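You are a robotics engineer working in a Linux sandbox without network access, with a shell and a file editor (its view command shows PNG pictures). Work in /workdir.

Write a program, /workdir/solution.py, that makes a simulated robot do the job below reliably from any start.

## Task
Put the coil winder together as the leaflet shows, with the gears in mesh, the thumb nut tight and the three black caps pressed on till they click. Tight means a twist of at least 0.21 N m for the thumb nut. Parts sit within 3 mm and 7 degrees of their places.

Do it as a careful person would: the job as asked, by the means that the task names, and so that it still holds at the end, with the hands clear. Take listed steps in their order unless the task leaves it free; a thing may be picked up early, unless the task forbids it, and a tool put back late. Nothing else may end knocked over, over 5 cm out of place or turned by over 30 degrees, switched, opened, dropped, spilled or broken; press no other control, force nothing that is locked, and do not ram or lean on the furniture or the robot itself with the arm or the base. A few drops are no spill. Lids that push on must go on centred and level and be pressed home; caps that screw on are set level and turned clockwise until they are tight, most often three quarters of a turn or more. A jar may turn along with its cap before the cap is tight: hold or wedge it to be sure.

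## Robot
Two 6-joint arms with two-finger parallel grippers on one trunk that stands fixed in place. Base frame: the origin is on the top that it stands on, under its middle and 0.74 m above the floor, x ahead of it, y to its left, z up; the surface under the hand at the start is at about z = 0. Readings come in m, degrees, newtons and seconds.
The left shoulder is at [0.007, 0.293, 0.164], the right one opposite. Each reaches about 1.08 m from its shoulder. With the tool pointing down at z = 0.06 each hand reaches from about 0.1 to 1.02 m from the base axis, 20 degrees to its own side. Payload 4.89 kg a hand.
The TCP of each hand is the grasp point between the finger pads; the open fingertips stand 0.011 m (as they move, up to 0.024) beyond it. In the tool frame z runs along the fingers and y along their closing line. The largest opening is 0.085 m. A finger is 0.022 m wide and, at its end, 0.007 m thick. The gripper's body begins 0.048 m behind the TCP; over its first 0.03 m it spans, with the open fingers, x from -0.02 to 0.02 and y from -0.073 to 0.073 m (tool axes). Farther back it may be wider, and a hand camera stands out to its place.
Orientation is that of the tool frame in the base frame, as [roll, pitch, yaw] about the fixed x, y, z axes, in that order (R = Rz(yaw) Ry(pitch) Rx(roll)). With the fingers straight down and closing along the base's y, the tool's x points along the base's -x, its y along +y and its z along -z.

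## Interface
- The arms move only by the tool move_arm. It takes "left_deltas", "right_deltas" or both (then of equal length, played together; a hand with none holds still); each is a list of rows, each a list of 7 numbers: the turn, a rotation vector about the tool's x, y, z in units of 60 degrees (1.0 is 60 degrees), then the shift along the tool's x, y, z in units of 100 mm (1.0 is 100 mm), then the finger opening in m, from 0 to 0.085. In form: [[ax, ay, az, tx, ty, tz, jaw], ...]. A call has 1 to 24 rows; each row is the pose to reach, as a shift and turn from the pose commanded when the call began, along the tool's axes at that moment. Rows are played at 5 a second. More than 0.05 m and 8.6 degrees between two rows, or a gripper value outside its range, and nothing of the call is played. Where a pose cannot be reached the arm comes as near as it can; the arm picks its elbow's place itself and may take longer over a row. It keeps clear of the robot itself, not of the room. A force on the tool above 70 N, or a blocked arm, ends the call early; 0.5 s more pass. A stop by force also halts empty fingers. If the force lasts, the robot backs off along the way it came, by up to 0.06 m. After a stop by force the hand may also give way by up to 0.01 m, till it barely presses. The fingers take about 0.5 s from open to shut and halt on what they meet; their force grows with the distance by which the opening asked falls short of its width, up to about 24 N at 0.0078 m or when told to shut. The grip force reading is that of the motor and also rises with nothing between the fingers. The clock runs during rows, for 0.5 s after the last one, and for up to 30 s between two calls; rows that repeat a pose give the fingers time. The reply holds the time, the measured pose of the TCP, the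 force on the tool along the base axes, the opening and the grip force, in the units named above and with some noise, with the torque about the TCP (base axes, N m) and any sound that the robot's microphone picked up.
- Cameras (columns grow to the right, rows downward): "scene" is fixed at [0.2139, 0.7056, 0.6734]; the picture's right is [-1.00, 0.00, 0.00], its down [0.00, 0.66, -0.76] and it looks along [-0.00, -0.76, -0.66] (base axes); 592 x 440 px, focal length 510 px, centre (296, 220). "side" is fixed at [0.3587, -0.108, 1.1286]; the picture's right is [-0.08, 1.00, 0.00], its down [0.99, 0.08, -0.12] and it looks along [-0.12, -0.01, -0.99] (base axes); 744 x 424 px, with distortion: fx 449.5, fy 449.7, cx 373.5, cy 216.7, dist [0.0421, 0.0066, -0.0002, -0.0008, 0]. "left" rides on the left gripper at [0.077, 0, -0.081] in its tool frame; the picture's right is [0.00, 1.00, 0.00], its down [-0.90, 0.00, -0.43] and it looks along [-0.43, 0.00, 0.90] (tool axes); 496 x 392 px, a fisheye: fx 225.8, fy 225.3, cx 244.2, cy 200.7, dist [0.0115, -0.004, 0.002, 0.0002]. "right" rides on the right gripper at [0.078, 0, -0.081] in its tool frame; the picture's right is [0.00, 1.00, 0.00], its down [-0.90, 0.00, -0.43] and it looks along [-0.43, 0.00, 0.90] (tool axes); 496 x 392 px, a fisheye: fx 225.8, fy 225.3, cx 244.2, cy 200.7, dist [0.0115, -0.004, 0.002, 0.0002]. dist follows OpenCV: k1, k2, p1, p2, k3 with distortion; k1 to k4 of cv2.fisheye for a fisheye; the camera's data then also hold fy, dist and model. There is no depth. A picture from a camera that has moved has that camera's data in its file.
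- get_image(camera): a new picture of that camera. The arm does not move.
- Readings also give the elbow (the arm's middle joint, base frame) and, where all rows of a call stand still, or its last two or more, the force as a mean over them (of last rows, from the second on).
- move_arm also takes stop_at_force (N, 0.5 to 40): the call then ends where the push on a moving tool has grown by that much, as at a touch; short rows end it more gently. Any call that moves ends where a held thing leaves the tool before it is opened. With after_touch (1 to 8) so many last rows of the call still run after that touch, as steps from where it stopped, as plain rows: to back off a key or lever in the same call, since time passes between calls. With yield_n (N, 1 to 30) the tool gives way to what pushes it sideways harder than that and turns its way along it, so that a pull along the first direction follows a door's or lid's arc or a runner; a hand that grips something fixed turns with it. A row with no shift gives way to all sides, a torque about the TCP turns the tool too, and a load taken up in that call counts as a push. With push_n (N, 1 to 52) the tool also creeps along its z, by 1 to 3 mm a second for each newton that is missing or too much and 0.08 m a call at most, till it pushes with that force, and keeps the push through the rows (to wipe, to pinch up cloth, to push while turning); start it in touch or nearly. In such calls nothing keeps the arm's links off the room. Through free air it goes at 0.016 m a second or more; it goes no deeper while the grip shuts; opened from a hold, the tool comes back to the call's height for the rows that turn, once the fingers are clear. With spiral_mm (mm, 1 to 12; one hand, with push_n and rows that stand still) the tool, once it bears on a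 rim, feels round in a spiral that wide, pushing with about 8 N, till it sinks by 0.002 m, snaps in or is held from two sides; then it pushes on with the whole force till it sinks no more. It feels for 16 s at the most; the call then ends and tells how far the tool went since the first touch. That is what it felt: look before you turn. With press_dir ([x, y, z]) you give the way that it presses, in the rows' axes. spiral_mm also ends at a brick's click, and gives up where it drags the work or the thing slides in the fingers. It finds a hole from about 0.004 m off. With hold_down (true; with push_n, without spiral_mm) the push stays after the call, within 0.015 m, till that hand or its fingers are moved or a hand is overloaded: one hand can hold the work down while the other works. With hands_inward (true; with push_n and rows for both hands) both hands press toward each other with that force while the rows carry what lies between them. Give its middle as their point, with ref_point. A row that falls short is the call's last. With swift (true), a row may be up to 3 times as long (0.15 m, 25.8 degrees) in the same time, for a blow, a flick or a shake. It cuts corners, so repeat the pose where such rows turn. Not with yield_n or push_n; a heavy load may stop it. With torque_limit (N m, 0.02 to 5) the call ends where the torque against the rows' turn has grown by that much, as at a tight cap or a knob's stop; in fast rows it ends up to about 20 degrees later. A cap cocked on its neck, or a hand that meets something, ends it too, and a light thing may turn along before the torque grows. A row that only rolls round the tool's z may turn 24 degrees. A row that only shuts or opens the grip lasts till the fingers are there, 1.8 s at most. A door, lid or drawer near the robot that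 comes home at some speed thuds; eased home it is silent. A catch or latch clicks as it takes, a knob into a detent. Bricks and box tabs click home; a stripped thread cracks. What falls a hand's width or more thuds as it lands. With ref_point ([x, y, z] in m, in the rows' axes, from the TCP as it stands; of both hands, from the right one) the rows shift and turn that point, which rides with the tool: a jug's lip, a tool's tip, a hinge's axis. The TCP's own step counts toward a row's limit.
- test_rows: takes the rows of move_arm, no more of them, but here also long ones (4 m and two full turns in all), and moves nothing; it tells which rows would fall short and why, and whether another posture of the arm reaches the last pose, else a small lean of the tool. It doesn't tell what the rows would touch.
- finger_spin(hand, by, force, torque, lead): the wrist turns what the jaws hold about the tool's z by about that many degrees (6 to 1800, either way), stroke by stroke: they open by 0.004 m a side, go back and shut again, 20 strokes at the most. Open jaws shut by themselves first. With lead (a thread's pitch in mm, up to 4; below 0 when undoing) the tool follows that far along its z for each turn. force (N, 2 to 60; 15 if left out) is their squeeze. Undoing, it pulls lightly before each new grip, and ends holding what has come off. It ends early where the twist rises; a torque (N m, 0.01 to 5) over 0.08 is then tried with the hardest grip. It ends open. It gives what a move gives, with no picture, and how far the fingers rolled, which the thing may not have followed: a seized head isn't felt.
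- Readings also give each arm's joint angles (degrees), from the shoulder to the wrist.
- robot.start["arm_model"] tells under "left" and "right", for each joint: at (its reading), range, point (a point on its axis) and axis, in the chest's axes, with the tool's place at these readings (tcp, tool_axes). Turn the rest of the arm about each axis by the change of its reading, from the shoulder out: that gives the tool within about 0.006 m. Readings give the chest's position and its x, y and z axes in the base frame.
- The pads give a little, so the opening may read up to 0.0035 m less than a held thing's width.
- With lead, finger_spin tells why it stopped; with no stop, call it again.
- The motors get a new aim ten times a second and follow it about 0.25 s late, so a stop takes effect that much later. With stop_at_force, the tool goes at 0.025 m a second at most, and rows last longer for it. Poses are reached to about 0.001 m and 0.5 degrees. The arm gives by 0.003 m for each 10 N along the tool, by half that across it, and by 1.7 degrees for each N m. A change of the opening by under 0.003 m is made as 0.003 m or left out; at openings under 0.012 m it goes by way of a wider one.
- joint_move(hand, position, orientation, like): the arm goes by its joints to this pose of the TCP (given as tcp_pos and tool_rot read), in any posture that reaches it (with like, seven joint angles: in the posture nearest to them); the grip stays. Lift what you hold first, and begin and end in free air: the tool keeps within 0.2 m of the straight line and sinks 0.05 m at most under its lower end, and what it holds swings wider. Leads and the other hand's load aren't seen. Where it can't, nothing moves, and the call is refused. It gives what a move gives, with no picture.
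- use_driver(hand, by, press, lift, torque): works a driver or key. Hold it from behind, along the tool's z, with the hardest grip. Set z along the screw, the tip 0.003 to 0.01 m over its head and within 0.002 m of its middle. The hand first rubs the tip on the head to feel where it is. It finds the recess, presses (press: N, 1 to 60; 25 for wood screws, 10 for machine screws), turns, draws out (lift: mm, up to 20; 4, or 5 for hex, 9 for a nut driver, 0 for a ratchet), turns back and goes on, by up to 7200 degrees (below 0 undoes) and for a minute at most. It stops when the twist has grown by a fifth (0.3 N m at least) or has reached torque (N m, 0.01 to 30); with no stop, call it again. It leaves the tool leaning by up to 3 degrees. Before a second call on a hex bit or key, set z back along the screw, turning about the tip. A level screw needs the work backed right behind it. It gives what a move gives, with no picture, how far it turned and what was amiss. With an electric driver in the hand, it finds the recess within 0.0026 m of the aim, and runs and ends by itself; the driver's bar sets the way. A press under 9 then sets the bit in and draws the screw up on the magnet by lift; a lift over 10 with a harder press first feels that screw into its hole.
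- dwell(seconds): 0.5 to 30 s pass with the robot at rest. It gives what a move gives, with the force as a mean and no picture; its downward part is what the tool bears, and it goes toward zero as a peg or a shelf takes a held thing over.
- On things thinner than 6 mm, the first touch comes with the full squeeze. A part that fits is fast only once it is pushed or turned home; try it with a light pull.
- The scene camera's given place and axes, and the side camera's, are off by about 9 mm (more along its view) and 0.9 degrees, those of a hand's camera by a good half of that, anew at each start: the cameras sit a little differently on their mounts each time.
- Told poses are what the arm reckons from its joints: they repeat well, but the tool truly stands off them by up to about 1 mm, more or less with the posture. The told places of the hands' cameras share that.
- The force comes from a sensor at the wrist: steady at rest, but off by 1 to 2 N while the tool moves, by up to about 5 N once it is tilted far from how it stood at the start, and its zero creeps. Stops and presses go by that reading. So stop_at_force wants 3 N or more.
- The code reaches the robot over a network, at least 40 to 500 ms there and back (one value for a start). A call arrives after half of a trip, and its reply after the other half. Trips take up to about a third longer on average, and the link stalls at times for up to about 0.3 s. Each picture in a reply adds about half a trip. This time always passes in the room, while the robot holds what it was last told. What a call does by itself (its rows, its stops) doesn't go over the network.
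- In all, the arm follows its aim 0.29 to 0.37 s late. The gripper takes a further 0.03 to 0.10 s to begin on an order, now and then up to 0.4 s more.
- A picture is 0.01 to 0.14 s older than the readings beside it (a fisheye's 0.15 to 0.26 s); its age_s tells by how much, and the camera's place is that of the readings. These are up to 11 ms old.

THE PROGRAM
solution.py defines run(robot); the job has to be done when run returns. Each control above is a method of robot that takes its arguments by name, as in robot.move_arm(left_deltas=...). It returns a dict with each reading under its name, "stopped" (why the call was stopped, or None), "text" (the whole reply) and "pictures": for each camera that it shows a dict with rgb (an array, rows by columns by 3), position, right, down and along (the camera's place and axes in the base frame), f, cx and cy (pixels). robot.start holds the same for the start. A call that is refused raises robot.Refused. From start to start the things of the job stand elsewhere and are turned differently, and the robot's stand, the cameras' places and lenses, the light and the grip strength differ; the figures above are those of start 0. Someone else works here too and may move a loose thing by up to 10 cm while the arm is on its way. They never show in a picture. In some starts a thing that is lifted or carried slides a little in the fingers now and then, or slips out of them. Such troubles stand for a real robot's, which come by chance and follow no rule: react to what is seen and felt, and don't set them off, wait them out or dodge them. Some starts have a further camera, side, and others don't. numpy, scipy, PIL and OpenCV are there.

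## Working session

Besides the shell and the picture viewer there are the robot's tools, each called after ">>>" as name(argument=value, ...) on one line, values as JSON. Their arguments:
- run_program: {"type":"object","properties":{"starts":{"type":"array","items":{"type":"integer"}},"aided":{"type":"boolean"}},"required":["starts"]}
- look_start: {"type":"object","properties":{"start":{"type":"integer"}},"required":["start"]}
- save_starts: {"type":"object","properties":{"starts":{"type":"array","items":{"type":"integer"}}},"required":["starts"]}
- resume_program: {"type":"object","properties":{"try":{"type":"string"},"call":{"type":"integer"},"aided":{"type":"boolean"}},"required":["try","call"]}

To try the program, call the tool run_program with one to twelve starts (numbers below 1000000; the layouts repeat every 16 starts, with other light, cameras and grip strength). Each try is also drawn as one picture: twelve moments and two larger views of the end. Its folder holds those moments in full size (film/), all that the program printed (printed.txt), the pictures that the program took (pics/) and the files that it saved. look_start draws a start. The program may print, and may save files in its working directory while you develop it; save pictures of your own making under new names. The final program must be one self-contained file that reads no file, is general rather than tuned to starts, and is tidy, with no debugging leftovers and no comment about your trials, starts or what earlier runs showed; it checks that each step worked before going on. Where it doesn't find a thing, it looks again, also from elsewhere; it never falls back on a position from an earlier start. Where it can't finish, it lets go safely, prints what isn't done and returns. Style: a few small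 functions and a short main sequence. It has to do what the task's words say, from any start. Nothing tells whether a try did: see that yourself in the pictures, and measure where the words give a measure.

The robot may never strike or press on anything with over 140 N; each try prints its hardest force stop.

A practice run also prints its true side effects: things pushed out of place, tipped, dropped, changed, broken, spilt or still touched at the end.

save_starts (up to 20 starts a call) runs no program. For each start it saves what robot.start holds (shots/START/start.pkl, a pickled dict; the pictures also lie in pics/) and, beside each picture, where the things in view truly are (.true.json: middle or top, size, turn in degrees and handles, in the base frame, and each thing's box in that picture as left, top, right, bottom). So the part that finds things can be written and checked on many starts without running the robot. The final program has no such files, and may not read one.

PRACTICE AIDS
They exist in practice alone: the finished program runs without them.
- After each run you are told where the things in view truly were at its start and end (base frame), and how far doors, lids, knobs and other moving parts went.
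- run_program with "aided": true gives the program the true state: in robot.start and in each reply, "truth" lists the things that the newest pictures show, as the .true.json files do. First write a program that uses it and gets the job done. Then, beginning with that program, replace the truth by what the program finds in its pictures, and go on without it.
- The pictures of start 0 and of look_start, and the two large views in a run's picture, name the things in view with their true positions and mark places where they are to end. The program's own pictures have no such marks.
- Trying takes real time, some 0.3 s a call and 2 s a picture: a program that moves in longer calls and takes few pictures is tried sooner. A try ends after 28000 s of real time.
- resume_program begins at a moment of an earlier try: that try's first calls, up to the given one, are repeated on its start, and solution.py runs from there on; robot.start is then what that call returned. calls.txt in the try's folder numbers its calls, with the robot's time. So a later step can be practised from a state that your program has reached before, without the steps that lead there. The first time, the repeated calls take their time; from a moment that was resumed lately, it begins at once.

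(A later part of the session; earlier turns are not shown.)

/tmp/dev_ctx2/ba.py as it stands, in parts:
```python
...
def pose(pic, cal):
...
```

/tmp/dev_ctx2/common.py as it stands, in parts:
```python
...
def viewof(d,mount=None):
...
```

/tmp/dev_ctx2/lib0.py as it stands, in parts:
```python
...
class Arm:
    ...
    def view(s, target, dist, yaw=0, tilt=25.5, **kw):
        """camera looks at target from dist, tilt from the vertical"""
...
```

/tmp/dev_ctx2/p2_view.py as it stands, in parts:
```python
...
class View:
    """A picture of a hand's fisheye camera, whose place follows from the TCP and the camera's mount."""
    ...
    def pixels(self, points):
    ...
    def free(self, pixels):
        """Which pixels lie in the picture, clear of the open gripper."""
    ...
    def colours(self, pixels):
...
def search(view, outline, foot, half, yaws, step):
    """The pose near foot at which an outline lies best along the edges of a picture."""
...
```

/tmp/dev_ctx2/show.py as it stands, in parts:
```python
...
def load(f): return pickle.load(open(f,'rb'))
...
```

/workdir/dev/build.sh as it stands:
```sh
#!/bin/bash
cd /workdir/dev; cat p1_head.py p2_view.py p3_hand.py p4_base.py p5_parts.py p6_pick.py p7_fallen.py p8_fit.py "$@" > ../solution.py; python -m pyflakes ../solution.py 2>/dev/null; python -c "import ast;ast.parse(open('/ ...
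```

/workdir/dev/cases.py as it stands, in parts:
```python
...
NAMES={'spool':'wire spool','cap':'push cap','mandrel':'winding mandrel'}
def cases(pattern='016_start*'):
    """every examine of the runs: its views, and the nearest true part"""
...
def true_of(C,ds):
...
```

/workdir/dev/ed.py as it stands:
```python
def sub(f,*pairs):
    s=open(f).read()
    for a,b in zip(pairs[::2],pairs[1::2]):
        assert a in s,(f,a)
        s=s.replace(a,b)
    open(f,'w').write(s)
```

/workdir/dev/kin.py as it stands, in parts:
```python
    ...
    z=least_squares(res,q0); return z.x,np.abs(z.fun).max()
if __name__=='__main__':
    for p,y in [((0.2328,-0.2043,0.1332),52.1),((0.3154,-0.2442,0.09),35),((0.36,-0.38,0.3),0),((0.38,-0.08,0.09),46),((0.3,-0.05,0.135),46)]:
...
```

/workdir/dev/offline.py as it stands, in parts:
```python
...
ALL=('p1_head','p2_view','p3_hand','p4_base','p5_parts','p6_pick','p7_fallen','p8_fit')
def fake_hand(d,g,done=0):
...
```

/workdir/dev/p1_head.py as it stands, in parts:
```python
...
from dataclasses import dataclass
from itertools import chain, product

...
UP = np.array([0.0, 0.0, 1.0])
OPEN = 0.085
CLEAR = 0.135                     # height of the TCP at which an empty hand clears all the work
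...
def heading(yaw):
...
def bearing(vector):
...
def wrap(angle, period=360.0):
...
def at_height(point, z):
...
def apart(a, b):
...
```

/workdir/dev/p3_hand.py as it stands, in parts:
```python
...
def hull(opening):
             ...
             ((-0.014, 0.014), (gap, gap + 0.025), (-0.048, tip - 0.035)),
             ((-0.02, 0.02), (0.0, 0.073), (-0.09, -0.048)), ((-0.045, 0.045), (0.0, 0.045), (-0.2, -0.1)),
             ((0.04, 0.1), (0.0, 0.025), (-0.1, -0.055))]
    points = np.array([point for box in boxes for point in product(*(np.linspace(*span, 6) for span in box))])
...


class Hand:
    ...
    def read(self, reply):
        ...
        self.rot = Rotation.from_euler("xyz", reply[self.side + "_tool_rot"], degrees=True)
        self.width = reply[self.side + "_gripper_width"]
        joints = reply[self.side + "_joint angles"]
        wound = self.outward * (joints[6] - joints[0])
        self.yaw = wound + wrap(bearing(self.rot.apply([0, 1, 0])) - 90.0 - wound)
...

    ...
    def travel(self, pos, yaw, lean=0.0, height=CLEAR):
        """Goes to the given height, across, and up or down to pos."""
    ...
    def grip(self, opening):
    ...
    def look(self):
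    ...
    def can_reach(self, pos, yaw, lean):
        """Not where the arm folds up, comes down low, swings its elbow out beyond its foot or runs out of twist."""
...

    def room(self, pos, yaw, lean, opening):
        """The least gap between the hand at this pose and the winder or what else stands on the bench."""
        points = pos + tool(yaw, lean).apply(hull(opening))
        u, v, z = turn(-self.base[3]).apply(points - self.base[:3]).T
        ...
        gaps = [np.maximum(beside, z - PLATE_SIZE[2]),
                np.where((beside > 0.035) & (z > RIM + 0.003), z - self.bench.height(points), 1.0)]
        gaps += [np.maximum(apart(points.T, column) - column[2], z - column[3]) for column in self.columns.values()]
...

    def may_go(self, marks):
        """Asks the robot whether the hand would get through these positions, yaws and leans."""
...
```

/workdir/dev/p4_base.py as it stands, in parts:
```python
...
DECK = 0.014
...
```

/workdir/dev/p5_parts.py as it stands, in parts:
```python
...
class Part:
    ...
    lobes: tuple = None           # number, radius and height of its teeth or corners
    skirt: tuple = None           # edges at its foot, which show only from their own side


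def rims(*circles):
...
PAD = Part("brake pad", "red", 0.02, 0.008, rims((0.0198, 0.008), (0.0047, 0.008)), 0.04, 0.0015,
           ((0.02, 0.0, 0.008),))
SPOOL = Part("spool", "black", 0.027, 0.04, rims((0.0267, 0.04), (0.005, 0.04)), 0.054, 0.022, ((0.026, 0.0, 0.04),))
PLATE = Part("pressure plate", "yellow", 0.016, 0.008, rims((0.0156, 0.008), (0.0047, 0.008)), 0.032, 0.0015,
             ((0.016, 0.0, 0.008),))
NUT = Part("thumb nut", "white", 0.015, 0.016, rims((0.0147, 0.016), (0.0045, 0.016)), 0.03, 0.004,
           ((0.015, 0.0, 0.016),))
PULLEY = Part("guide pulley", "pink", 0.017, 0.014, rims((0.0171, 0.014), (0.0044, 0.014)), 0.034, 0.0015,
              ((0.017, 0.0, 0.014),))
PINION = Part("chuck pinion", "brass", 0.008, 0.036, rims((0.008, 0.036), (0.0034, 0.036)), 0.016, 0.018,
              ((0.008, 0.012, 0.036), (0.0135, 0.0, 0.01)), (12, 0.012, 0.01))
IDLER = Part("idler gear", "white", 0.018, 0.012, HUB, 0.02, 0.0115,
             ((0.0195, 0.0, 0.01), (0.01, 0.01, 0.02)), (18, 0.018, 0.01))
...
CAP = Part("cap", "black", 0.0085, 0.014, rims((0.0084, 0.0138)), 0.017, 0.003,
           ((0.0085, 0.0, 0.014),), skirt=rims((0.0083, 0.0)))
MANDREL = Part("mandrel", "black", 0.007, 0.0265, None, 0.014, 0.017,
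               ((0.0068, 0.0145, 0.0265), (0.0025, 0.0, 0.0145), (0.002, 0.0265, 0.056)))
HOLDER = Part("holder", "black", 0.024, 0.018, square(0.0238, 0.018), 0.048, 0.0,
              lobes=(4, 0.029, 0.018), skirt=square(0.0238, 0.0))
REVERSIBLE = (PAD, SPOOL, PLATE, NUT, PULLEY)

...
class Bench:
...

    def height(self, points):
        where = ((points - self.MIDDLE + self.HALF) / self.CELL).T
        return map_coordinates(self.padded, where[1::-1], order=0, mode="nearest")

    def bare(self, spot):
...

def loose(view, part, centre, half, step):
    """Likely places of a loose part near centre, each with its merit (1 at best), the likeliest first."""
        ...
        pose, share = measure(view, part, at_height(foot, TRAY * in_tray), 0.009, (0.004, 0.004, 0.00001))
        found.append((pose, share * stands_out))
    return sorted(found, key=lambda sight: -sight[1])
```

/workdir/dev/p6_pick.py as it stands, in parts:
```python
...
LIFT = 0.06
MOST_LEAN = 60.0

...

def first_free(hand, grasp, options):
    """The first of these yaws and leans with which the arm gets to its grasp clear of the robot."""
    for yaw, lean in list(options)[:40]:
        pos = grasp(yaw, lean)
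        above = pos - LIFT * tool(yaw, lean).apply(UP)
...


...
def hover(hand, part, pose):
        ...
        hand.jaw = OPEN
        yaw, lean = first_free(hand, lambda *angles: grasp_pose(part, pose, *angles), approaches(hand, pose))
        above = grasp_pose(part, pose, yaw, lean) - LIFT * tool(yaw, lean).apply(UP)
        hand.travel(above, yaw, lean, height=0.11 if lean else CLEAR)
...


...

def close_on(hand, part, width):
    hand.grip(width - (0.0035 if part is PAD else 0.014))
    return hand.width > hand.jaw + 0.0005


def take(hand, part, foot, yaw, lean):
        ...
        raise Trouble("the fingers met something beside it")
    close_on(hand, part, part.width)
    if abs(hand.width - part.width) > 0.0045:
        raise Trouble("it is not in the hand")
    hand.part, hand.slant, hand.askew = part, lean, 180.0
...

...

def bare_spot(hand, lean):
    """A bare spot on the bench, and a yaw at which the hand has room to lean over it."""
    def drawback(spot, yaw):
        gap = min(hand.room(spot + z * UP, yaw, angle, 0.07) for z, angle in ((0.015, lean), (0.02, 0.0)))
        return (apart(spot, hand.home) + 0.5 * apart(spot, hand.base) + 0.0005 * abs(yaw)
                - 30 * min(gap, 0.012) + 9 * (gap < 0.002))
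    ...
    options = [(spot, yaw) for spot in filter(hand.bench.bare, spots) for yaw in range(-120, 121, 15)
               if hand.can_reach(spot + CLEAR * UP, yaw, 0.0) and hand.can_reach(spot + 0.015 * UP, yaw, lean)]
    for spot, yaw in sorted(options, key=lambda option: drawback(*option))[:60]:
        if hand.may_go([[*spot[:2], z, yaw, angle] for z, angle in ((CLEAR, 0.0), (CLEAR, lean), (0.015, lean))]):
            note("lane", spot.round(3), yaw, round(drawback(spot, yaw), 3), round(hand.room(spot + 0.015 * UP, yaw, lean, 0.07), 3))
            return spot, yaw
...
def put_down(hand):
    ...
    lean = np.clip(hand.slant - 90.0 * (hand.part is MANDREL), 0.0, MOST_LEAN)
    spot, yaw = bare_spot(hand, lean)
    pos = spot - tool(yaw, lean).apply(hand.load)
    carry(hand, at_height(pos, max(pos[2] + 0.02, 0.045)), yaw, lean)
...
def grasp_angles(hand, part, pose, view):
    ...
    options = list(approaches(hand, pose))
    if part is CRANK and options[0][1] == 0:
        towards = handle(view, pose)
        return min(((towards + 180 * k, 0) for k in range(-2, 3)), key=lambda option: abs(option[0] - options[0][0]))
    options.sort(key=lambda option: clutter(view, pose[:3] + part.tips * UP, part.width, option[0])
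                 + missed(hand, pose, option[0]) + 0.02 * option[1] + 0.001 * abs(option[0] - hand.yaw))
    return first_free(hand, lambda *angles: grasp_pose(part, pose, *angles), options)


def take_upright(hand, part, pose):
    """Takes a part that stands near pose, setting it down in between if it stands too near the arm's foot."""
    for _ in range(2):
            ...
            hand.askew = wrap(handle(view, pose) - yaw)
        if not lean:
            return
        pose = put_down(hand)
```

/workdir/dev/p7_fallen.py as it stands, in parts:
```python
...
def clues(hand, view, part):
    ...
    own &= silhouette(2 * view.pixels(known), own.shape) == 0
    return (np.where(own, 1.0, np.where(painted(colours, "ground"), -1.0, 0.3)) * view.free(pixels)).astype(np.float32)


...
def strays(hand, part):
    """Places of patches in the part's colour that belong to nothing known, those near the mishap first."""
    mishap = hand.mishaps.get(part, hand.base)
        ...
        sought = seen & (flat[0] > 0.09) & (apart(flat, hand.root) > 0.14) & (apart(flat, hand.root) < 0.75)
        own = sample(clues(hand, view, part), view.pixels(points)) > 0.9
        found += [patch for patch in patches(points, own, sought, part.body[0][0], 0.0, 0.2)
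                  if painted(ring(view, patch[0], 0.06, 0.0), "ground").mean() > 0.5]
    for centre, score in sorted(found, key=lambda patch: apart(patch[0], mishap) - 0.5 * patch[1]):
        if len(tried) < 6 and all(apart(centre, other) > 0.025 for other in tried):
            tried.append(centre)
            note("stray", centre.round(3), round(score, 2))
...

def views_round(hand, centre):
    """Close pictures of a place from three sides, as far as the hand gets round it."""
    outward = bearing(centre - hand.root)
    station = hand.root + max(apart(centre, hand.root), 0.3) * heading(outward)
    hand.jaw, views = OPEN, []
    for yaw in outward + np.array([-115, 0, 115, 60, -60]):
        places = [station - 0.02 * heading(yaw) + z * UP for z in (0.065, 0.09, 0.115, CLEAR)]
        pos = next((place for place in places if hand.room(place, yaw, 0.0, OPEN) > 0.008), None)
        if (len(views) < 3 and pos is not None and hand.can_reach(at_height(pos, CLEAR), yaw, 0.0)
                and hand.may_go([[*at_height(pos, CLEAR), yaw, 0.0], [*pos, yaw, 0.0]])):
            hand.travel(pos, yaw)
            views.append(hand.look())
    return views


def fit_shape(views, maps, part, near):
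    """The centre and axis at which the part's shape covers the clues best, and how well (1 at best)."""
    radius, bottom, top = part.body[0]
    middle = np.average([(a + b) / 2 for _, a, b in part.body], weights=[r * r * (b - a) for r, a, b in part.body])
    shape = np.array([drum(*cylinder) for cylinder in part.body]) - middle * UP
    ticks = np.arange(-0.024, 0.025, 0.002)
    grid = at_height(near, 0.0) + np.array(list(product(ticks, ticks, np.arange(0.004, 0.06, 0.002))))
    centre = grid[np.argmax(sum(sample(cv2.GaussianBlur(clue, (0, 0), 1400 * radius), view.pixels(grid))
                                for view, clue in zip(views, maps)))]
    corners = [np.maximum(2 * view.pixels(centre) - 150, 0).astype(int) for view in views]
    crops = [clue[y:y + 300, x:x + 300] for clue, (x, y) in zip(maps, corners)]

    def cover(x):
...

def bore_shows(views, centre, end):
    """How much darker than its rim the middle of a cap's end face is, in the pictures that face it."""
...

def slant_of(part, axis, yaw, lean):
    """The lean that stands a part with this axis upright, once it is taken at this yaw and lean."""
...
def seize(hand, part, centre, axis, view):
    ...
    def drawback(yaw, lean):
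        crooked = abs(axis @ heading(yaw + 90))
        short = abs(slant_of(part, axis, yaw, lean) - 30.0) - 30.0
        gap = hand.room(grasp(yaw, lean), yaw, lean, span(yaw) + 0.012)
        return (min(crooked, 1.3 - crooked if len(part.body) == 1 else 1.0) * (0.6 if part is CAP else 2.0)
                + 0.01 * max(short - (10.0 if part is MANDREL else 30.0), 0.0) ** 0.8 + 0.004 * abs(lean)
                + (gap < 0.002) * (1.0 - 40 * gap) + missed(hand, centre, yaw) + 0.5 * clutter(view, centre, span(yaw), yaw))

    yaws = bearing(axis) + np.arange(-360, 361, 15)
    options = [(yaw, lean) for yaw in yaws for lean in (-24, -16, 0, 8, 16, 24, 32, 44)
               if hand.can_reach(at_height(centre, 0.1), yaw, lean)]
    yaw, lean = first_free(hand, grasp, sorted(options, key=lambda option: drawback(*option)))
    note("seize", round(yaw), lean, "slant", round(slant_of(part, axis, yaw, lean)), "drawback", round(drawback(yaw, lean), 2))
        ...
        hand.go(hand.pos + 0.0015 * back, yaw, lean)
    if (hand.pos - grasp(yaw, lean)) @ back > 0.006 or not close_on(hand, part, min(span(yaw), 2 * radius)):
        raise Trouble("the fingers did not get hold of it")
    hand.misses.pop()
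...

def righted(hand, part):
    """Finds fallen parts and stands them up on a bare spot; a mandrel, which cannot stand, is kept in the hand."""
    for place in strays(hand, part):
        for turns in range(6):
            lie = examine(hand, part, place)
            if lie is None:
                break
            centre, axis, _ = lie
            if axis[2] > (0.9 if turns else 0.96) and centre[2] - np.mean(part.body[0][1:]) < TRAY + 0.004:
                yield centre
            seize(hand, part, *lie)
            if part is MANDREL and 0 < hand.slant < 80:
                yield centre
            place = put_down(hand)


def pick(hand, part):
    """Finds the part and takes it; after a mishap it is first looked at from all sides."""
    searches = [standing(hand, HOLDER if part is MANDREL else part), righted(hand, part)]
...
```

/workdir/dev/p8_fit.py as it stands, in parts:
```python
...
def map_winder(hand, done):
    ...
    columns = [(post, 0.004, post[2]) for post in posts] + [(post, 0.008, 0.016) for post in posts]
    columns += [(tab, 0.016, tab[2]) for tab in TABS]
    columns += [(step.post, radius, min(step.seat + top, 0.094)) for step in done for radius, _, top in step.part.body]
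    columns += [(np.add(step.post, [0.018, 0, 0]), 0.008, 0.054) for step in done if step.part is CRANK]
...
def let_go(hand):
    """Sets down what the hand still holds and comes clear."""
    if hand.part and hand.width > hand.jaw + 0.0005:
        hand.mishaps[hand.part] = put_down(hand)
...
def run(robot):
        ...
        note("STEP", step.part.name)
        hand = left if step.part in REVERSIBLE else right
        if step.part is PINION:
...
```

View /workdir/v/a.png

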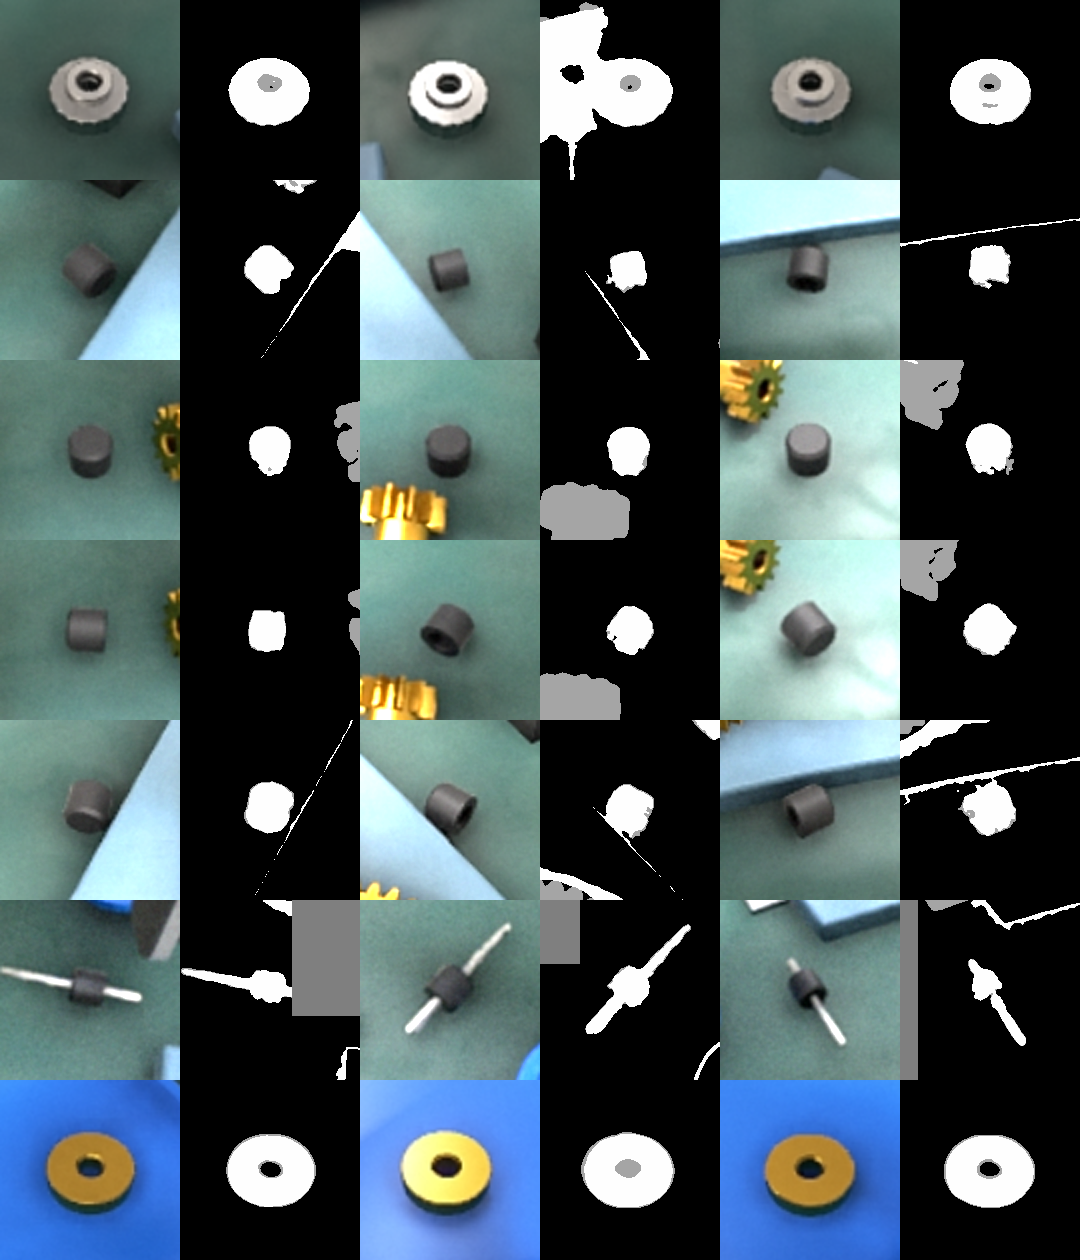

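```bash
cd /workdir/dev; python - <<'EOF'
from ed import sub
sub('p1_head.py','import chain, product','import chain, islice, product')
sub('p3_hand.py','''((-0.045, 0.045), (0.0, 0.045), (-0.2, -0.1)),
             ((0.04, 0.1), (0.0, 0.025), (-0.1, -0.055))]''','''((0.04, 0.1), (0.0, 0.025), (-0.1, -0.055)),
             ((-0.045, 0.045), (0.0, 0.045), (-0.18, -0.1)), ((-0.06, 0.06), (0.0, 0.06), (-0.31, -0.2))]''',
'''    def room(self, pos, yaw, lean, opening):
        """The least gap between the hand at this pose and the winder or what else stands on the bench."""
''','''    def room(self, pos, yaw, lean, opening, wary=True):
        """The least gap between the hand at this pose and the winder or, if wary, whatever may stand on the bench."""
''','np.where((beside > 0.035)','np.where(wary & (beside > 0.035)')
sub('p5_parts.py','''           ((0.015, 0.0, 0.016),))''','''           ((0.015, 0.006, 0.016), (0.008, 0.0, 0.006)))''',
'REVERSIBLE = (PAD, SPOOL, PLATE, NUT, PULLEY)','REVERSIBLE = (PAD, SPOOL, PLATE, PULLEY)',
'''    def height(self, points):
        where = ((points - self.MIDDLE + self.HALF) / self.CELL).T
        return map_coordinates(self.padded, where[1::-1], order=0, mode="nearest")
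''','''    def height(self, points, padded=True):
        where = np.moveaxis((points - self.MIDDLE + self.HALF) / self.CELL, -1, 0)
        return map_coordinates(self.padded if padded else self.cells, where[1::-1], order=0, mode="nearest")
''','''def loose(view''','''def bore_shows(view, centre, end):
    """How much darker than its rim the middle of a cap's end face is; 0 if that end faces away."""
    sight, frame = view.place - centre, Rotation.align_vectors([end], [UP])[0]
    middle, rim = (view.colours(view.pixels(centre + frame.apply(rims(*circles)[0]))).sum(1) for circles in
                   (((0.001, 0.007), (0.002, 0.007), (0.003, 0.007)), ((0.0064, 0.007),)))
    return (1.0 - middle.mean() / np.median(rim)) * (sight @ end > 0.2 * np.linalg.norm(sight))


def loose(view''','''        found.append((pose, share * stands_out))
''','''        if part is not CAP or bore_shows(view, pose[:3] + 0.007 * UP, UP) < 0.3:
            found.append((pose, share * stands_out))
''','''    skirt: tuple = None           # edges at its foot, which show only from their own side
''','''    skirt: tuple = None           # edges at its foot, which show only from their own side
    leeway: float = 55.0          # the tilt from which it drops onto its foot when let go
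''','0.054, 0.022, ((0.026, 0.0, 0.04),))','0.054, 0.022,\n             ((0.026, 0.0, 0.04),), leeway=38.0)',
'(0.008, 0.0, 0.006)))','(0.008, 0.0, 0.006)), leeway=28.0)','(12, 0.012, 0.01))','(12, 0.012, 0.01), leeway=28.0)',
'skirt=rims((0.0083, 0.0)))','skirt=rims((0.0083, 0.0)), leeway=33.0)','(0.002, 0.0265, 0.056)))','(0.002, 0.0265, 0.056)), leeway=18.0)')
sub('p6_pick.py','MOST_LEAN = 60.0','LEAST_LEAN, MOST_LEAN = -24.0, 60.0',
'''def first_free(hand, grasp, options):
    """The first of these yaws and leans with which the arm gets to its grasp clear of the robot."""
    for yaw, lean in list(options)[:40]:
''','''def first_free(hand, grasp, width, options):
    """The first of these yaws and leans with which the arm gets to its grasp clear of the winder and the robot."""
    options = list(options)
    roomy = (angles for angles in options if min(hand.room(grasp(*angles) + z * UP, *angles, opening, wary=False)
                                                 for z, opening in ((0.0, width + 0.014), (LIFT, OPEN))) > 0.002)
    for yaw, lean in islice(chain(roomy, options), 40):
''','''        yaw, lean = first_free(hand, lambda *angles: grasp_pose(part, pose, *angles), approaches(hand, pose))
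''','''        yaw, lean = first_free(hand, partial(grasp_pose, part, pose), part.width, approaches(hand, pose))
''','''def bare_spot(hand, lean):
    """A bare spot on the bench, and a yaw at which the hand has room to lean over it."""
    def drawback(spot, yaw):
        gap = min(hand.room(spot + z * UP, yaw, angle, 0.07) for z, angle in ((0.015, lean), (0.02, 0.0)))
''','''def bare_spot(hand, leans):
    """A bare spot on the bench, and a yaw at which the hand has room for these leans over it."""
    def drawback(spot, yaw):
        gap = min(hand.room(spot + (0.025 - lean / 6000) * UP, yaw, lean, 0.07) for lean in leans)
''','''               if hand.can_reach(spot + CLEAR * UP, yaw, 0.0) and hand.can_reach(spot + 0.015 * UP, yaw, lean)]
''','''               if all(hand.can_reach(spot + z * UP, yaw, lean) for z in (0.015, CLEAR) for lean in leans)]
''','''        if hand.may_go([[*spot[:2], z, yaw, angle] for z, angle in ((CLEAR, 0.0), (CLEAR, lean), (0.015, lean))]):
''','''        if hand.may_go([[*spot[:2], z, yaw, lean] for lean in leans for z in (CLEAR, 0.015)]):
''',''', round(hand.room(spot + 0.015 * UP, yaw, lean, 0.07), 3))''',''', np.round(leans))''',
'''    spot, yaw = bare_spot(hand, lean)
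''','''    again = hand.part is MANDREL or abs(hand.slant - lean) > hand.part.leeway
    spot, yaw = bare_spot(hand, (LEAST_LEAN * again, 0.0, lean))
''','''    if part is CRANK and options[0][1] == 0:
        towards = handle(view, pose)
        return min(((towards + 180 * k, 0) for k in range(-2, 3)), key=lambda option: abs(option[0] - options[0][0]))
    options.sort(key=lambda option: clutter(view, pose[:3] + part.tips * UP, part.width, option[0])
                 + missed(hand, pose, option[0]) + 0.02 * option[1] + 0.001 * abs(option[0] - hand.yaw))
    return first_free(hand, lambda *angles: grasp_pose(part, pose, *angles), options)
''','''    outward, lean = options[0]
    options.sort(key=lambda option: clutter(view, pose[:3] + part.tips * UP, part.width, option[0])
                 + missed(hand, pose, option[0]) + 0.02 * option[1] + 0.001 * abs(option[0] - hand.yaw))
    if part is CRANK and not lean and not missed(hand, pose, handle(view, pose)):
        options.insert(0, (outward + wrap(handle(view, pose) - outward, 180.0), 0))
    return first_free(hand, partial(grasp_pose, part, pose), part.width, options)
''','''        if not lean:
            return
''','''        if not lean and abs(wrap(hand.askew, 180.0)) < 5:
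            return
''','''setting it down in between if it stands too near the arm's foot."""''','''setting it down in between if it cannot be taken as it has to go on."""''')
sub('p1_head.py','from itertools','from functools import partial\nfrom itertools')
sub('p7_fallen.py','''    return (np.where(own, 1.0, np.where(painted(colours, "ground"), -1.0, 0.3)) * view.free(pixels)).astype(np.float32)
''','''    light = colours.mean(2)
    ground = painted(colours, "ground") & (light > 0.7 * cv2.medianBlur(light.astype(np.uint8), 121))
    return (np.select([own, ground], [1.0, -1.0], 0.3) * view.free(pixels)).astype(np.float32)
''','''        own = sample(clues(hand, view, part), view.pixels(points)) > 0.9
''','''        own = (sample(clues(hand, view, part), view.pixels(points)) > 0.9) & (hand.bench.height(points, False) < 0.02)
''','''belong to nothing known''','''lie where there was bare ground''',
'''        if len(tried) < 6 and all(apart(centre, other) > 0.025 for other in tried):
''','''        misses = sum(apart(centre, there) < 0.02 for there, _ in hand.misses)
        if len(tried) < 4 and misses < 4 and all(apart(centre, other) > 0.025 for other in tried):
''')
s=open('p7_fallen.py').read()
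a=s.index('def views_round'); b=s.index('def fit_shape')
s=s[:a]+'''def views_round(hand, centre):
    """Close pictures of a place from three sides, as far as the hand gets round it."""
    outward = bearing(centre - hand.root)
    station = hand.root + max(apart(centre, hand.root), 0.3) * heading(outward)
    hand.jaw, views = OPEN, []
    for side in (-115, 0, 115):
        for aside, z in sorted(product((0, -20, 20, -40, 40), (0.065, 0.09, 0.115, CLEAR)),
                               key=lambda option: abs(option[0]) + 1000 * option[1]):
            yaw = outward + side + aside
            pos = station - 0.02 * heading(yaw) + z * UP
            if (hand.room(pos, yaw, 0.0, OPEN) > 0.008 and hand.can_reach(at_height(pos, CLEAR), yaw, 0.0)
                    and hand.may_go([[*at_height(pos, CLEAR), yaw, 0.0], [*pos, yaw, 0.0]])):
                hand.travel(pos, yaw)
                views.append(hand.look())
                break
    return views


def stands_flat(views, part, near):
    """Where the part's foot is, if the pictures agree that it stands on the mat or on a tray's floor."""
    sights = [pose[:3] for view in views for pose, merit in loose(view, part, near, 0.02, 0.0012)[:1] if merit > 0.45]
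    note("flat", len(sights), np.ptp(sights, axis=0).max().round(4) if sights else 0)
    if len(sights) > 1 and np.ptp(sights, axis=0).max() < 0.002:
        return np.mean(sights, 0)


'''+s[b:]
a=s.index('def bore_shows'); b=s.index('def slant_of')
s=s[:a]+'''def cap_axis(views, centre, axis):
    """A cap is about as long as it is wide, so its bore tells more than its outline does."""
    ends = [UP] + [heading(yaw) for yaw in range(0, 360, 8)]
    shown = [max(bore_shows(view, centre, end) for view in views) for end in ends]
    note("bore", round(max(shown), 2))
    if max(shown) > 0.3:
        return -ends[np.argmax(shown)]
    if abs(axis[2]) > 0.9:
        return UP
    return max(heading(bearing(axis)), -heading(bearing(axis)),
               key=lambda top: max((view.place - centre) @ top for view in views))


def examine(hand, views, part, near):
    """The centre and the axis (from foot to top) of a part that does not stand as it should, or None."""
    centre, axis, merit = fit_shape(views, [clues(hand, view, part) for view in views], part, near)
    level = abs(axis[2]) > 0.9
    if part is CAP:
        axis = cap_axis(views, centre, axis)
    elif part in REVERSIBLE:
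        axis *= np.sign(axis[2])
    elif part in (NUT, IDLER, CRANK) and abs(axis[2]) > 0.35:
        upended = hand.bench.bare(centre) if level else part is not NUT
        axis *= np.sign(axis[2]) * (-1.0 if upended else 1.0)
    note("lie", centre.round(4), "tilt", round(np.degrees(np.arccos(axis[2]))), "to", round(bearing(axis)), "merit", round(merit, 2))
    return (centre, axis) if merit > 0.3 else None


'''+s[b:]
a=s.index('def righted'); b=s.index('def pick')
s=s[:a]+'''def righted(hand, part):
    """Finds fallen parts and stands them up on a bare spot; a mandrel, which cannot stand, is kept in the hand."""
    for place in strays(hand, part):
        for _ in range(5):
            views = views_round(hand, place)
            foot = None if part is MANDREL else stands_flat(views, part, place)
            if foot is not None:
                yield foot
            lie = len(views) > 1 and examine(hand, views, part, place)
            if not lie:
                break
            seize(hand, part, *lie, views[0])
            if part is MANDREL and 0 < hand.slant < MOST_LEAN + part.leeway:
                yield place
            place = put_down(hand)


'''+s[b:]
open('p7_fallen.py','w').write(s)
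sub('p7_fallen.py','''        short = abs(slant_of(part, axis, yaw, lean) - 30.0) - 30.0
''','''        short = max(abs(slant_of(part, axis, yaw, lean) - MOST_LEAN / 2) - MOST_LEAN / 2, 90 * crooked ** 2)
''','''                + 0.01 * max(short - (10.0 if part is MANDREL else 30.0), 0.0) ** 0.8 + 0.004 * abs(lean)
''','''                + (short > part.leeway) * (0.2 + 0.006 * short) + 0.004 * abs(lean)
''','for lean in (-24, -16, 0, 8, 16, 24, 32, 44)','for lean in np.arange(LEAST_LEAN, 45, 8)',
'first_free(hand, grasp, sorted(','first_free(hand, grasp, 2 * radius, sorted(',
'''or not close_on(hand, part, min(span(yaw), 2 * radius)):
''','''or not close_on(hand, part, min(span(yaw), 2 * radius)):
''')
sub('p6_pick.py','''def close_on(hand, part, width):
    hand.grip(width - (0.0035 if part is PAD else 0.014))
    return hand.width > hand.jaw + 0.0005
''','''def close_on(hand, part, width):
    """Squeezes the part, the soft pad lightly; tells whether there is something of that width between the fingers."""
    hand.grip(width - (0.0035 if part is PAD else 0.014))
    return hand.width > max(hand.jaw + 0.0005, width - 0.0045)
''','''    close_on(hand, part, part.width)
    if abs(hand.width - part.width) > 0.0045:
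''','''    if not close_on(hand, part, part.width) or hand.width > part.width + 0.0045:
''')
sub('p8_fit.py','''    columns += [(tab, 0.016, tab[2]) for tab in TABS]
''','''    columns += [(tab, 0.016, tab[2]) for tab in TABS] + [((u, -0.045, 0), 0.009, DECK) for u in np.arange(0.03, 0.1, 0.01)]
''','hand = left if step.part in REVERSIBLE else right','hand = left if count < 6 else right')
EOF
grep -h "close_on" ../runs/01[56]_*/log.txt | grep -o "w=[34][0-9.]* g=[0-9.]*" | awk -F'[= ]' '$2>35 && $2<42 {print $2, $4}' | sort -n | uniq -c | head -20 | tr '\n' ';'; awk '/STEP brake pad/{f=1} /STEP (spool|pressure)/{f=0} f' ../runs/016_start12/log.txt | grep -B3 "not in the hand" | cut -c1-170
```

```text
      1 36.4 2.5;      1 36.4 3.1;      1 36.4 4.3;      1 36.6 1.4;      1 36.7 2.7;      1 36.7 3.1;      2 36.8 1.7;      1 36.8 2.5;      1 36.9 1.3;      1 36.9 1.5;      1 36.9 3.9;      1 37.2 1.6;      1 37.2 1.8;      1 37.2 2.0;      1 37.2 2.1;      2 37.2 2.2;      3 37.2 2.4;      1 37.2 2.5;      1 37.2 2.6;      1 37.2 3.0;325 l 542s take<take_upright  p=[237.8 318.8  73.3] y=-29.8 t=16.3 F=[1.1, 0.8, 0.6] Tz=0.06 w=54.0 g=0.2 
326 l 545s take<take_upright {'stop_at_force': 5} p=[226.3 325.6  30.3] y=-29.7 t=16.1 F=[1.2, 0.6, 0.0] Tz=0.05 w=54.0 g=0.1 
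327 l 546s grip<close_on  p=[226.4 325.5  29.8] y=-29.7 t=16.1 F=[0.7, 0.1, 0.0] Tz=0.03 w=46.0 g=0.1 stopped in row 3 (left hand): the held thing left the tool;  is now 
# TROUBLE brake pad it is not in the hand
```

```bash
cd /workdir/dev; python - <<'EOF'
import glob,re,numpy as np
H=[];E=[]
for f in glob.glob('/workdir/runs/01[356]_*/log.txt'):
    tag=''
    for l in open(f):
        if l.startswith('# STEP'): tag=l[7:].strip()
        m=re.search(r'w=([\d.]+) g=([\d.]+)',l)
        if not m: continue
        w,g=map(float,m.groups())
        if tag=='brake pad' and 35<w<41 and re.search('carry|line_up|lower|close_on',l): H.append((w,g))
        elif 'release' in l or 'take<' in l: E.append((w,g))
H=np.array(H);E=np.array(E)
print(len(H),np.percentile(H,[0,2,5,20,50,95,100],axis=0).T); print(np.percentile(E[:,1],[50,95,99,100]))
EOF
grep -h -A3 "DROP brake" ../runs/016_*/log.txt | grep "w=" | cut -c1-150
```

```text
233 [[36.4  36.4  36.4  36.7  37.2  37.4  40.8 ]
 [ 0.    0.1   1.2   1.6   2.1   3.64  8.3 ]]
[0.1 0.2 0.2 1. ]
55 l 92s grip<release  p=[340.6 311.4 134.7] y=-8.6 t=0.2 F=[1.0, 0.3, 0.1] Tz=0.0 w=50.7 g=0.0 
56 l 93s rise<release  p=[340.6 311.5 194.6] y=-8.6 t=0.2 F=[0.4, 0.2, 0.0] Tz=-0.01 w=50.7 g=0.0 
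55 l 83s grip<release  p=[323.7 153.5 134.5] y=-26.7 t=0.2 F=[0.5, 0.1, -0.6] Tz=0.01 w=50.8 g=0.0 
56 l 84s rise<release  p=[323.7 153.4 195. ] y=-26.7 t=0.2 F=[0.0, -0.2, -0.8] Tz=-0.01 w=50.8 g=0.0 
78 l 124s grip<release  p=[413.7 241.1 135. ] y=-8.7 t=0.2 F=[0.0, 0.0, -0.9] Tz=0.01 w=50.8 g=0.1 
79 l 125s rise<release  p=[414.2 240.6 195.1] y=-8.7 t=0.4 F=[-0.3, -0.1, -0.9] Tz=-0.01 w=50.8 g=0.2 
78 l 110s grip<release  p=[333.9 133.9 134.7] y=-8.8 t=0.1 F=[0.5, 0.2, -0.4] Tz=0.01 w=50.4 g=0.0 
79 l 112s rise<release  p=[333.6 134.2 194.2] y=-8.8 t=0.1 F=[0.2, 0.0, -0.2] Tz=-0.01 w=50.4 g=0.1 
```

```bash
cd /workdir/dev; python - <<'EOF'
from ed import sub
sub('p3_hand.py','''        self.width = reply[self.side + "_gripper_width"]
''','''        self.width = reply[self.side + "_gripper_width"]
        self.holds = reply[self.side + "_gripper_force"] > 0.6 and self.width > 0.008
''')
sub('p6_pick.py','''    return hand.width > max(hand.jaw + 0.0005, width - 0.0045)
''','''    return hand.holds and hand.width > width - 0.0045
''')
sub('p8_fit.py','if hand.part and hand.width > hand.jaw + 0.0005:','if hand.part and hand.holds:')
EOF
cat > t29.py <<'EOF'
from cases import *
from multiprocessing import Pool
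use(*ALL)
L=[]
def note(*a): L.append(' '.join(map(str,a)))
def one(C):
    L.clear()
    ds=[load(f) for f in C['files']]; part=STEPS[C['k']].part
    views=[viewof(d) for d in ds]; h=fake_hand(ds[0],globals(),C['k'])
    for e in map(load,sorted(glob.glob('/workdir/runs/'+C['run']+'/0[0-3][0-9].pkl'))):
        if e['side']==h.side and e['p'][2]>0.25: h.bench.survey(View(e['pic'],e['p'],h.mount))
    t=true_of(C,ds)
    foot=None if part is MANDREL else stands_flat(views,part,C['c'])
    if foot is None: examine(h,views,part,C['c'])
    return (C['run'][9:],C['n'],part.name[:9],t and (np.round(np.array(t['centre'])*1e3).astype(int).tolist(),t['tilt']),foot is not None,re.sub(' +',' ',' | '.join(L)))
if __name__=='__main__':
    Cs=[];seen=set()
    for C in cases(sys.argv[1] if len(sys.argv)>1 else '016_start*'):
        key=(C['run'],STEPS[C['k']].part.name,*np.round(C['c'][:2]/0.004))
        if key not in seen and C['files']: seen.add(key); Cs.append(C)
    R=Pool(os.cpu_count()).map(one,Cs); pickle.dump(R,open('/tmp/R.pkl','wb'))
    print(len(R),'flat ok',sum(r[4] and r[3] is not None and r[3][1]<3 for r in R))
    for r in R:
        if r[3] is None:
            if r[4] or float(r[5].split()[-1])>0.3: print('FALSE',*r[:3],r[5][-60:])
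        elif not (r[4] and r[3][1]<3): print(*r[:5],re.sub(r'\[.*?\]','',r[5]))
EOF
nproc; time python t29.py 2>&1 | grep -v Warn | cut -c1-130
```

```text
2
227 flat ok 41
10 159 spool ([350, 329, 31], 17) False flat 0 0 | lie  tilt 18 to 103 merit 0.89
10 192 spool ([375, 250, 20], 0) False flat 3 0.0022 | lie  tilt 1 to -30 merit 0.89
10 241 brake pad ([204, 423, 8], 0) False flat 1 0.0 | lie  tilt 0 to 83 merit 0.55
FALSE 10 355 pressure  flat 3 0.001
10 448 thumb nut ([358, 234, 8], 180) False flat 2 0.0043 | lie  tilt 3 to -88 merit 0.73
FALSE 10 482 thumb nut 0068 | lie [0.3801 0.2503 0.0064] tilt 174 to 106 merit 0.72
10 1084 chuck pin ([369, -123, 12], 101) False flat 0 0 | lie  tilt 99 to 93 merit 0.77
10 1117 chuck pin ([415, -251, 12], 101) False flat 0 0 | lie  tilt 101 to -13 merit 0.77
10 1151 chuck pin ([372, -276, 12], 101) False flat 0 0 | lie  tilt 100 to -178 merit 0.73
10 1183 chuck pin ([368, -275, 12], 101) False flat 0 0 | lie  tilt 99 to -178 merit 0.73
FALSE 10 1311 chuck pin 0 0 | lie [ 0.2858 -0.2824 0.016 ] tilt 75 to -80 merit 0.59
10 1384 chuck pin ([368, -276, 12], 101) False flat 0 0 | lie  tilt 100 to -180 merit 0.73
FALSE 10 1544 chuck pin 0.0 | lie [ 0.2824 -0.2737 0.024 ] tilt 42 to -72 merit 0.54
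FALSE 10 1777 chuck pin 0 0 | lie [ 0.2817 -0.2728 0.0246] tilt 40 to -69 merit 0.54
10 2116 chuck pin ([369, -273, 12], 103) False flat 0 0 | lie  tilt 100 to -179 merit 0.71
10 2148 chuck pin ([353, -278, 12], 101) False flat 0 0 | lie  tilt 103 to -161 merit 0.61
10 3082 cap ([348, -7, 8], 90) False flat 1 0.0 | bore 0.82 | lie  tilt 90 to 164 merit 0.74
10 3117 cap ([399, -275, 7], 0) False flat 3 0.002 | bore 0.5 | lie  tilt 90 to 36 merit 0.72
10 3150 cap ([404, -277, 8], 90) False flat 0 0 | bore 0.63 | lie  tilt 90 to -36 merit 0.74
10 3188 cap ([401, -250, 8], 90) False flat 0 0 | bore 0.56 | lie  tilt 90 to 44 merit 0.77
10 3256 cap ([390, -272, 8], 90) False flat 0 0 | bore 0.64 | lie  tilt 90 to -12 merit 0.77
10 3388 cap ([400, -269, 8], 90) False flat 1 0.0 | bore 0.63 | lie  tilt 90 to 108 merit 0.74
10 3456 cap ([390, -275, 7], 180) False flat 0 0 | bore 0.92 | lie  tilt 180 to -180 merit 0.77
FALSE 10 3489 cap 2 | lie [ 0.3898 -0.2747 0.006 ] tilt 180 to -180 merit 0.77
FALSE 10 3532 cap 1 | lie [ 0.3899 -0.2745 0.0065] tilt 180 to -180 merit 0.82
10 3639 cap ([410, -253, 7], 180) False flat 0 0 | bore 0.88 | lie  tilt 180 to -180 merit 0.75
10 3672 cap ([405, -271, 8], 90) False flat 1 0.0 | bore 0.72 | lie  tilt 90 to -156 merit 0.74
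FALSE 10 3776 cap 0.42 | lie [ 0.315 -0.276 0.0238] tilt 90 to -132 merit 0.36
10 3819 cap ([405, -252, 7], 0) False flat 3 0.0022 | bore 0.52 | lie  tilt 90 to 20 merit 0.73
10 3853 cap ([406, -278, 8], 90) False flat 0 0 | bore 0.52 | lie  tilt 90 to -28 merit 0.72
10 3887 cap ([404, -251, 8], 90) False flat 1 0.0 | bore 0.56 | lie  tilt 90 to -44 merit 0.78
10 4196 cap ([394, -271, 8], 90) False flat 1 0.0 | bore 0.71 | lie  tilt 90 to -180 merit 0.78
FALSE 10 4328 cap 1 | lie [ 0.2885 -0.2944 0.0302] tilt 180 to -180 merit 0.66
FALSE 10 4360 cap .35 | lie [ 0.3739 -0.2663 0.0436] tilt 90 to 100 merit 0.58
FALSE 10 4401 cap .57 | lie [ 0.3875 -0.2672 0.0246] tilt 90 to 140 merit 0.63
FALSE 10 4433 cap 39 | lie [ 0.3626 -0.2688 0.038 ] tilt 90 to -148 merit 0.51
10 4523 cap ([467, -256, 8], 90) False flat 1 0.0 | bore 0.68 | lie  tilt 90 to 52 merit 0.72
FALSE 10 4560 cap re 0.3 | lie [ 0.4337 -0.2779 0.008 ] tilt 0 to 0 merit 0.49
10 4603 cap ([367, -281, 8], 90) False flat 1 0.0 | bore 0.55 | lie  tilt 90 to -180 merit 0.86
10 4679 cap ([366, -282, 8], 90) False flat 0 0 | bore 0.46 | lie  tilt 90 to -28 merit 0.85
FALSE 10 4711 cap 0.56 | lie [ 0.3763 -0.2938 0.0501] tilt 90 to 92 merit 0.31
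10 4727 cap ([338, -271, 8], 90) False flat 0 0 | bore 0.42 | lie  tilt 90 to 60 merit 0.45
10 4768 cap ([338, -271, 8], 90) False flat 0 0 | bore 0.46 | lie  tilt 90 to -92 merit 0.33
FALSE 10 4802 cap 41 | lie [ 0.4116 -0.2902 0.0424] tilt 90 to -148 merit 0.34
10 4865 cap ([310, -253, 14], 17) True flat 2 0.0013
10 4906 cap ([305, -253, 14], 18) True flat 2 0.001
10 4990 cap ([305, -251, 14], 18) False flat 1 0.0 | bore 0.65 | lie  tilt 90 to -20 merit 0.81
10 5207 cap ([354, -274, 8], 90) False flat 0 0 | bore 0.41 | lie  tilt 90 to -44 merit 0.5
10 5291 cap ([354, -274, 8], 90) False flat 0 0 | bore 0.39 | lie  tilt 90 to 76 merit 0.5
10 5341 cap ([370, -270, 8], 90) False flat 0 0 | bore 0.32 | lie  tilt 90 to 84 merit 0.52
FALSE 10 5683 mandrel lie [0.2568 0.0223 0.0018] tilt 61 to -116 merit 0.44
FALSE 10 5781 mandrel lie [0.2524 0.0189 0.0111] tilt 92 to 78 merit 0.43
12 88 brake pad ([350, 200, 17], 30) False flat 0 0 | lie  tilt 28 to 96 merit 0.89
12 129 brake pad ([350, 200, 17], 29) False flat 0 0 | lie  tilt 28 to 96 merit 0.89
12 230 spool ([327, 221, 29], 11) False flat 0 0 | lie  tilt 12 to -49 merit 0.78
12 268 spool ([400, 122, 20], 0) False flat 3 0.0029 | lie  tilt 1 to -16 merit 0.95
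12 456 pressure  ([302, 202, 14], 25) False flat 0 0 | lie  tilt 28 to 102 merit 0.8
12 1242 guide pul ([357, -21, 7], 180) True flat 3 0.0007
12 1473 chuck pin ([439, -144, 12], 101) False flat 0 0 | lie  tilt 101 to -91 merit 0.82
12 1845 cap ([344, -78, 8], 90) False flat 0 0 | bore 0.69 | lie  tilt 90 to 116 merit 0.82
12 1877 cap ([401, -124, 8], 90) False flat 0 0 | bore 0.51 | lie  tilt 90 to -28 merit 0.78
FALSE 3 734 thumb nut lat 0 0 | lie [0.2206 0.332 0.0207] tilt 11 to 25 merit 0.38
3 921 thumb nut ([430, 198, 22], 0) False flat 0 0 | lie  tilt 6 to -115 merit 0.74
FALSE 3 1053 thumb nut at 0 0 | lie [0.446 0.1967 0.016 ] tilt 79 to 107 merit 0.45
3 1133 thumb nut ([447, 196, 15], 90) False flat 0 0 | lie  tilt 73 to 119 merit 0.52
3 1174 thumb nut ([443, 184, 15], 90) False flat 0 0 | lie  tilt 76 to -110 merit 0.4
3 1238 thumb nut ([443, 184, 15], 90) False flat 0 0 | lie  tilt 74 to -110 merit 0.43
3 1625 guide pul ([418, 190, 7], 180) True flat 3 0.0005
FALSE 3 1736 chuck pin 0 0 | lie [ 0.4633 -0.0486 0.0115] tilt 98 to 157 merit 0.76
FALSE 3 1768 chuck pin 0 | lie [ 0.4893 -0.2492 0.0113] tilt 100 to -180 merit 0.76
FALSE 3 1800 chuck pin 0 | lie [ 0.4885 -0.2504 0.0113] tilt 101 to -180 merit 0.74
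FALSE 3 1959 chuck pin 0 | lie [ 0.3988 -0.3115 0.0128] tilt 105 to -158 merit 0.37
FALSE 3 2001 chuck pin  0 0 | lie [ 0.4081 -0.3115 0.0267] tilt 36 to 38 merit 0.46
FALSE 3 2044 chuck pin  0 | lie [ 0.4017 -0.3201 0.0222] tilt 74 to -116 merit 0.41
FALSE 3 2160 chuck pin 0 0 | lie [ 0.4389 -0.0767 0.0105] tilt 102 to 88 merit 0.32
FALSE 3 2257 chuck pin 1 0.0 | lie [ 0.4417 -0.0864 0.0217] tilt 37 to 19 merit 0.5
FALSE 3 2288 chuck pin 0 0 | lie [ 0.4821 -0.1567 0.0114] tilt 83 to -97 merit 0.36
FALSE 3 2329 chuck pin  0 | lie [ 0.4785 -0.154 0.0108] tilt 108 to -137 merit 0.36
FALSE 3 2371 chuck pin 0 | lie [ 0.4799 -0.1534 0.0102] tilt 108 to -136 merit 0.35
FALSE 3 2602 cap  0.54 | lie [ 0.3739 -0.234 0.0082] tilt 90 to 60 merit 0.86
FALSE 3 2651 cap 0.59 | lie [ 0.3136 -0.2582 0.0084] tilt 90 to 172 merit 0.9
FALSE 3 2705 cap flat 3 0.0019
FALSE 3 2760 cap 0.79 | lie [ 0.3617 -0.3928 0.0083] tilt 90 to 92 merit 0.78
FALSE 3 2985 mandrel lie [0.3783 0.0206 0.0133] tilt 78 to -93 merit 0.34
FALSE 3 3019 mandrel lie [ 0.4112 -0.1254 0.0056] tilt 87 to -1 merit 0.66
7 111 brake pad ([373, 172, 14], 34) False flat 0 0 | lie  tilt 30 to 90 merit 0.88
7 773 guide pul ([351, 88, 21], 0) False flat 0 0 | lie  tilt 3 to -109 merit 0.52
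7 903 chuck pin ([371, -58, 32], 0) False flat 0 0 | lie  tilt 1 to 60 merit 0.38
7 1242 cap ([296, -196, 11], 0) False flat 3 0.003 | bore 0.54 | lie  tilt 90 to 92 merit 0.91
7 1327 cap ([360, -205, 11], 0) False flat 3 0.0027 | bore 0.39 | lie  tilt 90 to 100 merit 0.96
FALSE 7 1449 cap 8 | lie [ 0.3322 -0.0853 0.0113] tilt 180 to -180 merit 0.33
7 1717 cap ([501, -225, 7], 180) False flat 0 0 | bore 0.94 | lie  tilt 180 to -180 merit 0.65
7 1756 cap ([479, -324, 8], 90) False flat 0 0 | bore 0.54 | lie  tilt 90 to -164 merit 0.73
7 1789 cap ([473, -328, 8], 90) False flat 1 0.0 | bore 0.63 | lie  tilt 90 to 52 merit 0.65
7 1822 cap ([475, -325, 8], 90) False flat 0 0 | bore 0.49 | lie  tilt 90 to -60 merit 0.7
7 1857 cap ([474, -325, 7], 0) False flat 3 0.0025 | bore 0.45 | lie  tilt 90 to 148 merit 0.64
7 1941 cap ([327, -17, 44], 0) False flat 0 0 | bore 0.14 | lie  tilt 90 to -48 merit 0.31
FALSE 7 2042 cap e 0.09 | lie [0.3474 0.0869 0.0395] tilt 90 to 94 merit 0.31
7 2071 cap ([507, -225, 8], 90) False flat 0 0 | bore 0.57 | lie  tilt 90 to -28 merit 0.66
7 2141 cap ([472, -321, 8], 90) False flat 1 0.0 | bore 0.59 | lie  tilt 90 to 148 merit 0.78
7 2721 cap ([466, -324, 8], 90) False flat 0 0 | bore 0.64 | lie  tilt 90 to 148 merit 0.78
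7 2828 cap ([508, -226, 8], 90) False flat 0 0 | bore 0.66 | lie  tilt 90 to -28 merit 0.64
7 3034 cap ([480, -333, 7], 180) False flat 0 0 | bore 0.92 | lie  tilt 180 to -180 merit 0.67
7 3069 cap ([469, -326, 8], 90) False flat 1 0.0 | bore 0.59 | lie  tilt 90 to -172 merit 0.73
FALSE 7 3169 cap .34 | lie [ 0.3288 -0.0863 0.0042] tilt 90 to -84 merit 0.31
FALSE 7 3265 cap 22 | lie [ 0.3308 -0.0865 0.003 ] tilt 90 to -137 merit 0.32
FALSE 7 3343 cap e 0.26 | lie [ 0.3481 -0.0326 0.0059] tilt 0 to 0 merit 0.43
7 3384 cap ([327, -17, 44], 0) False flat 0 0 | bore 0.27 | lie  tilt 0 to 0 merit 0.3
7 3528 cap ([479, -327, 8], 90) False flat 0 0 | bore 0.6 | lie  tilt 90 to -28 merit 0.69
7 3566 cap ([477, -300, 8], 90) False flat 1 0.0 | bore 0.52 | lie  tilt 90 to -68 merit 0.7
7 3599 cap ([474, -295, 8], 90) False flat 1 0.0 | bore 0.64 | lie  tilt 90 to 116 merit 0.77
7 3672 cap ([481, -301, 8], 90) False flat 0 0 | bore 0.59 | lie  tilt 90 to -28 merit 0.71
7 3740 cap ([327, -17, 44], 0) False flat 0 0 | bore 0.29 | lie  tilt 0 to 0 merit 0.23
7 3880 cap ([473, -300, 8], 90) False flat 0 0 | bore 0.51 | lie  tilt 90 to -60 merit 0.71
7 4051 cap ([327, -17, 44], 0) False flat 0 0 | bore 0.24 | lie  tilt 0 to 0 merit 0.28
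real	2m20.459s
user	4m24.043s
sys	0m3.968s
```

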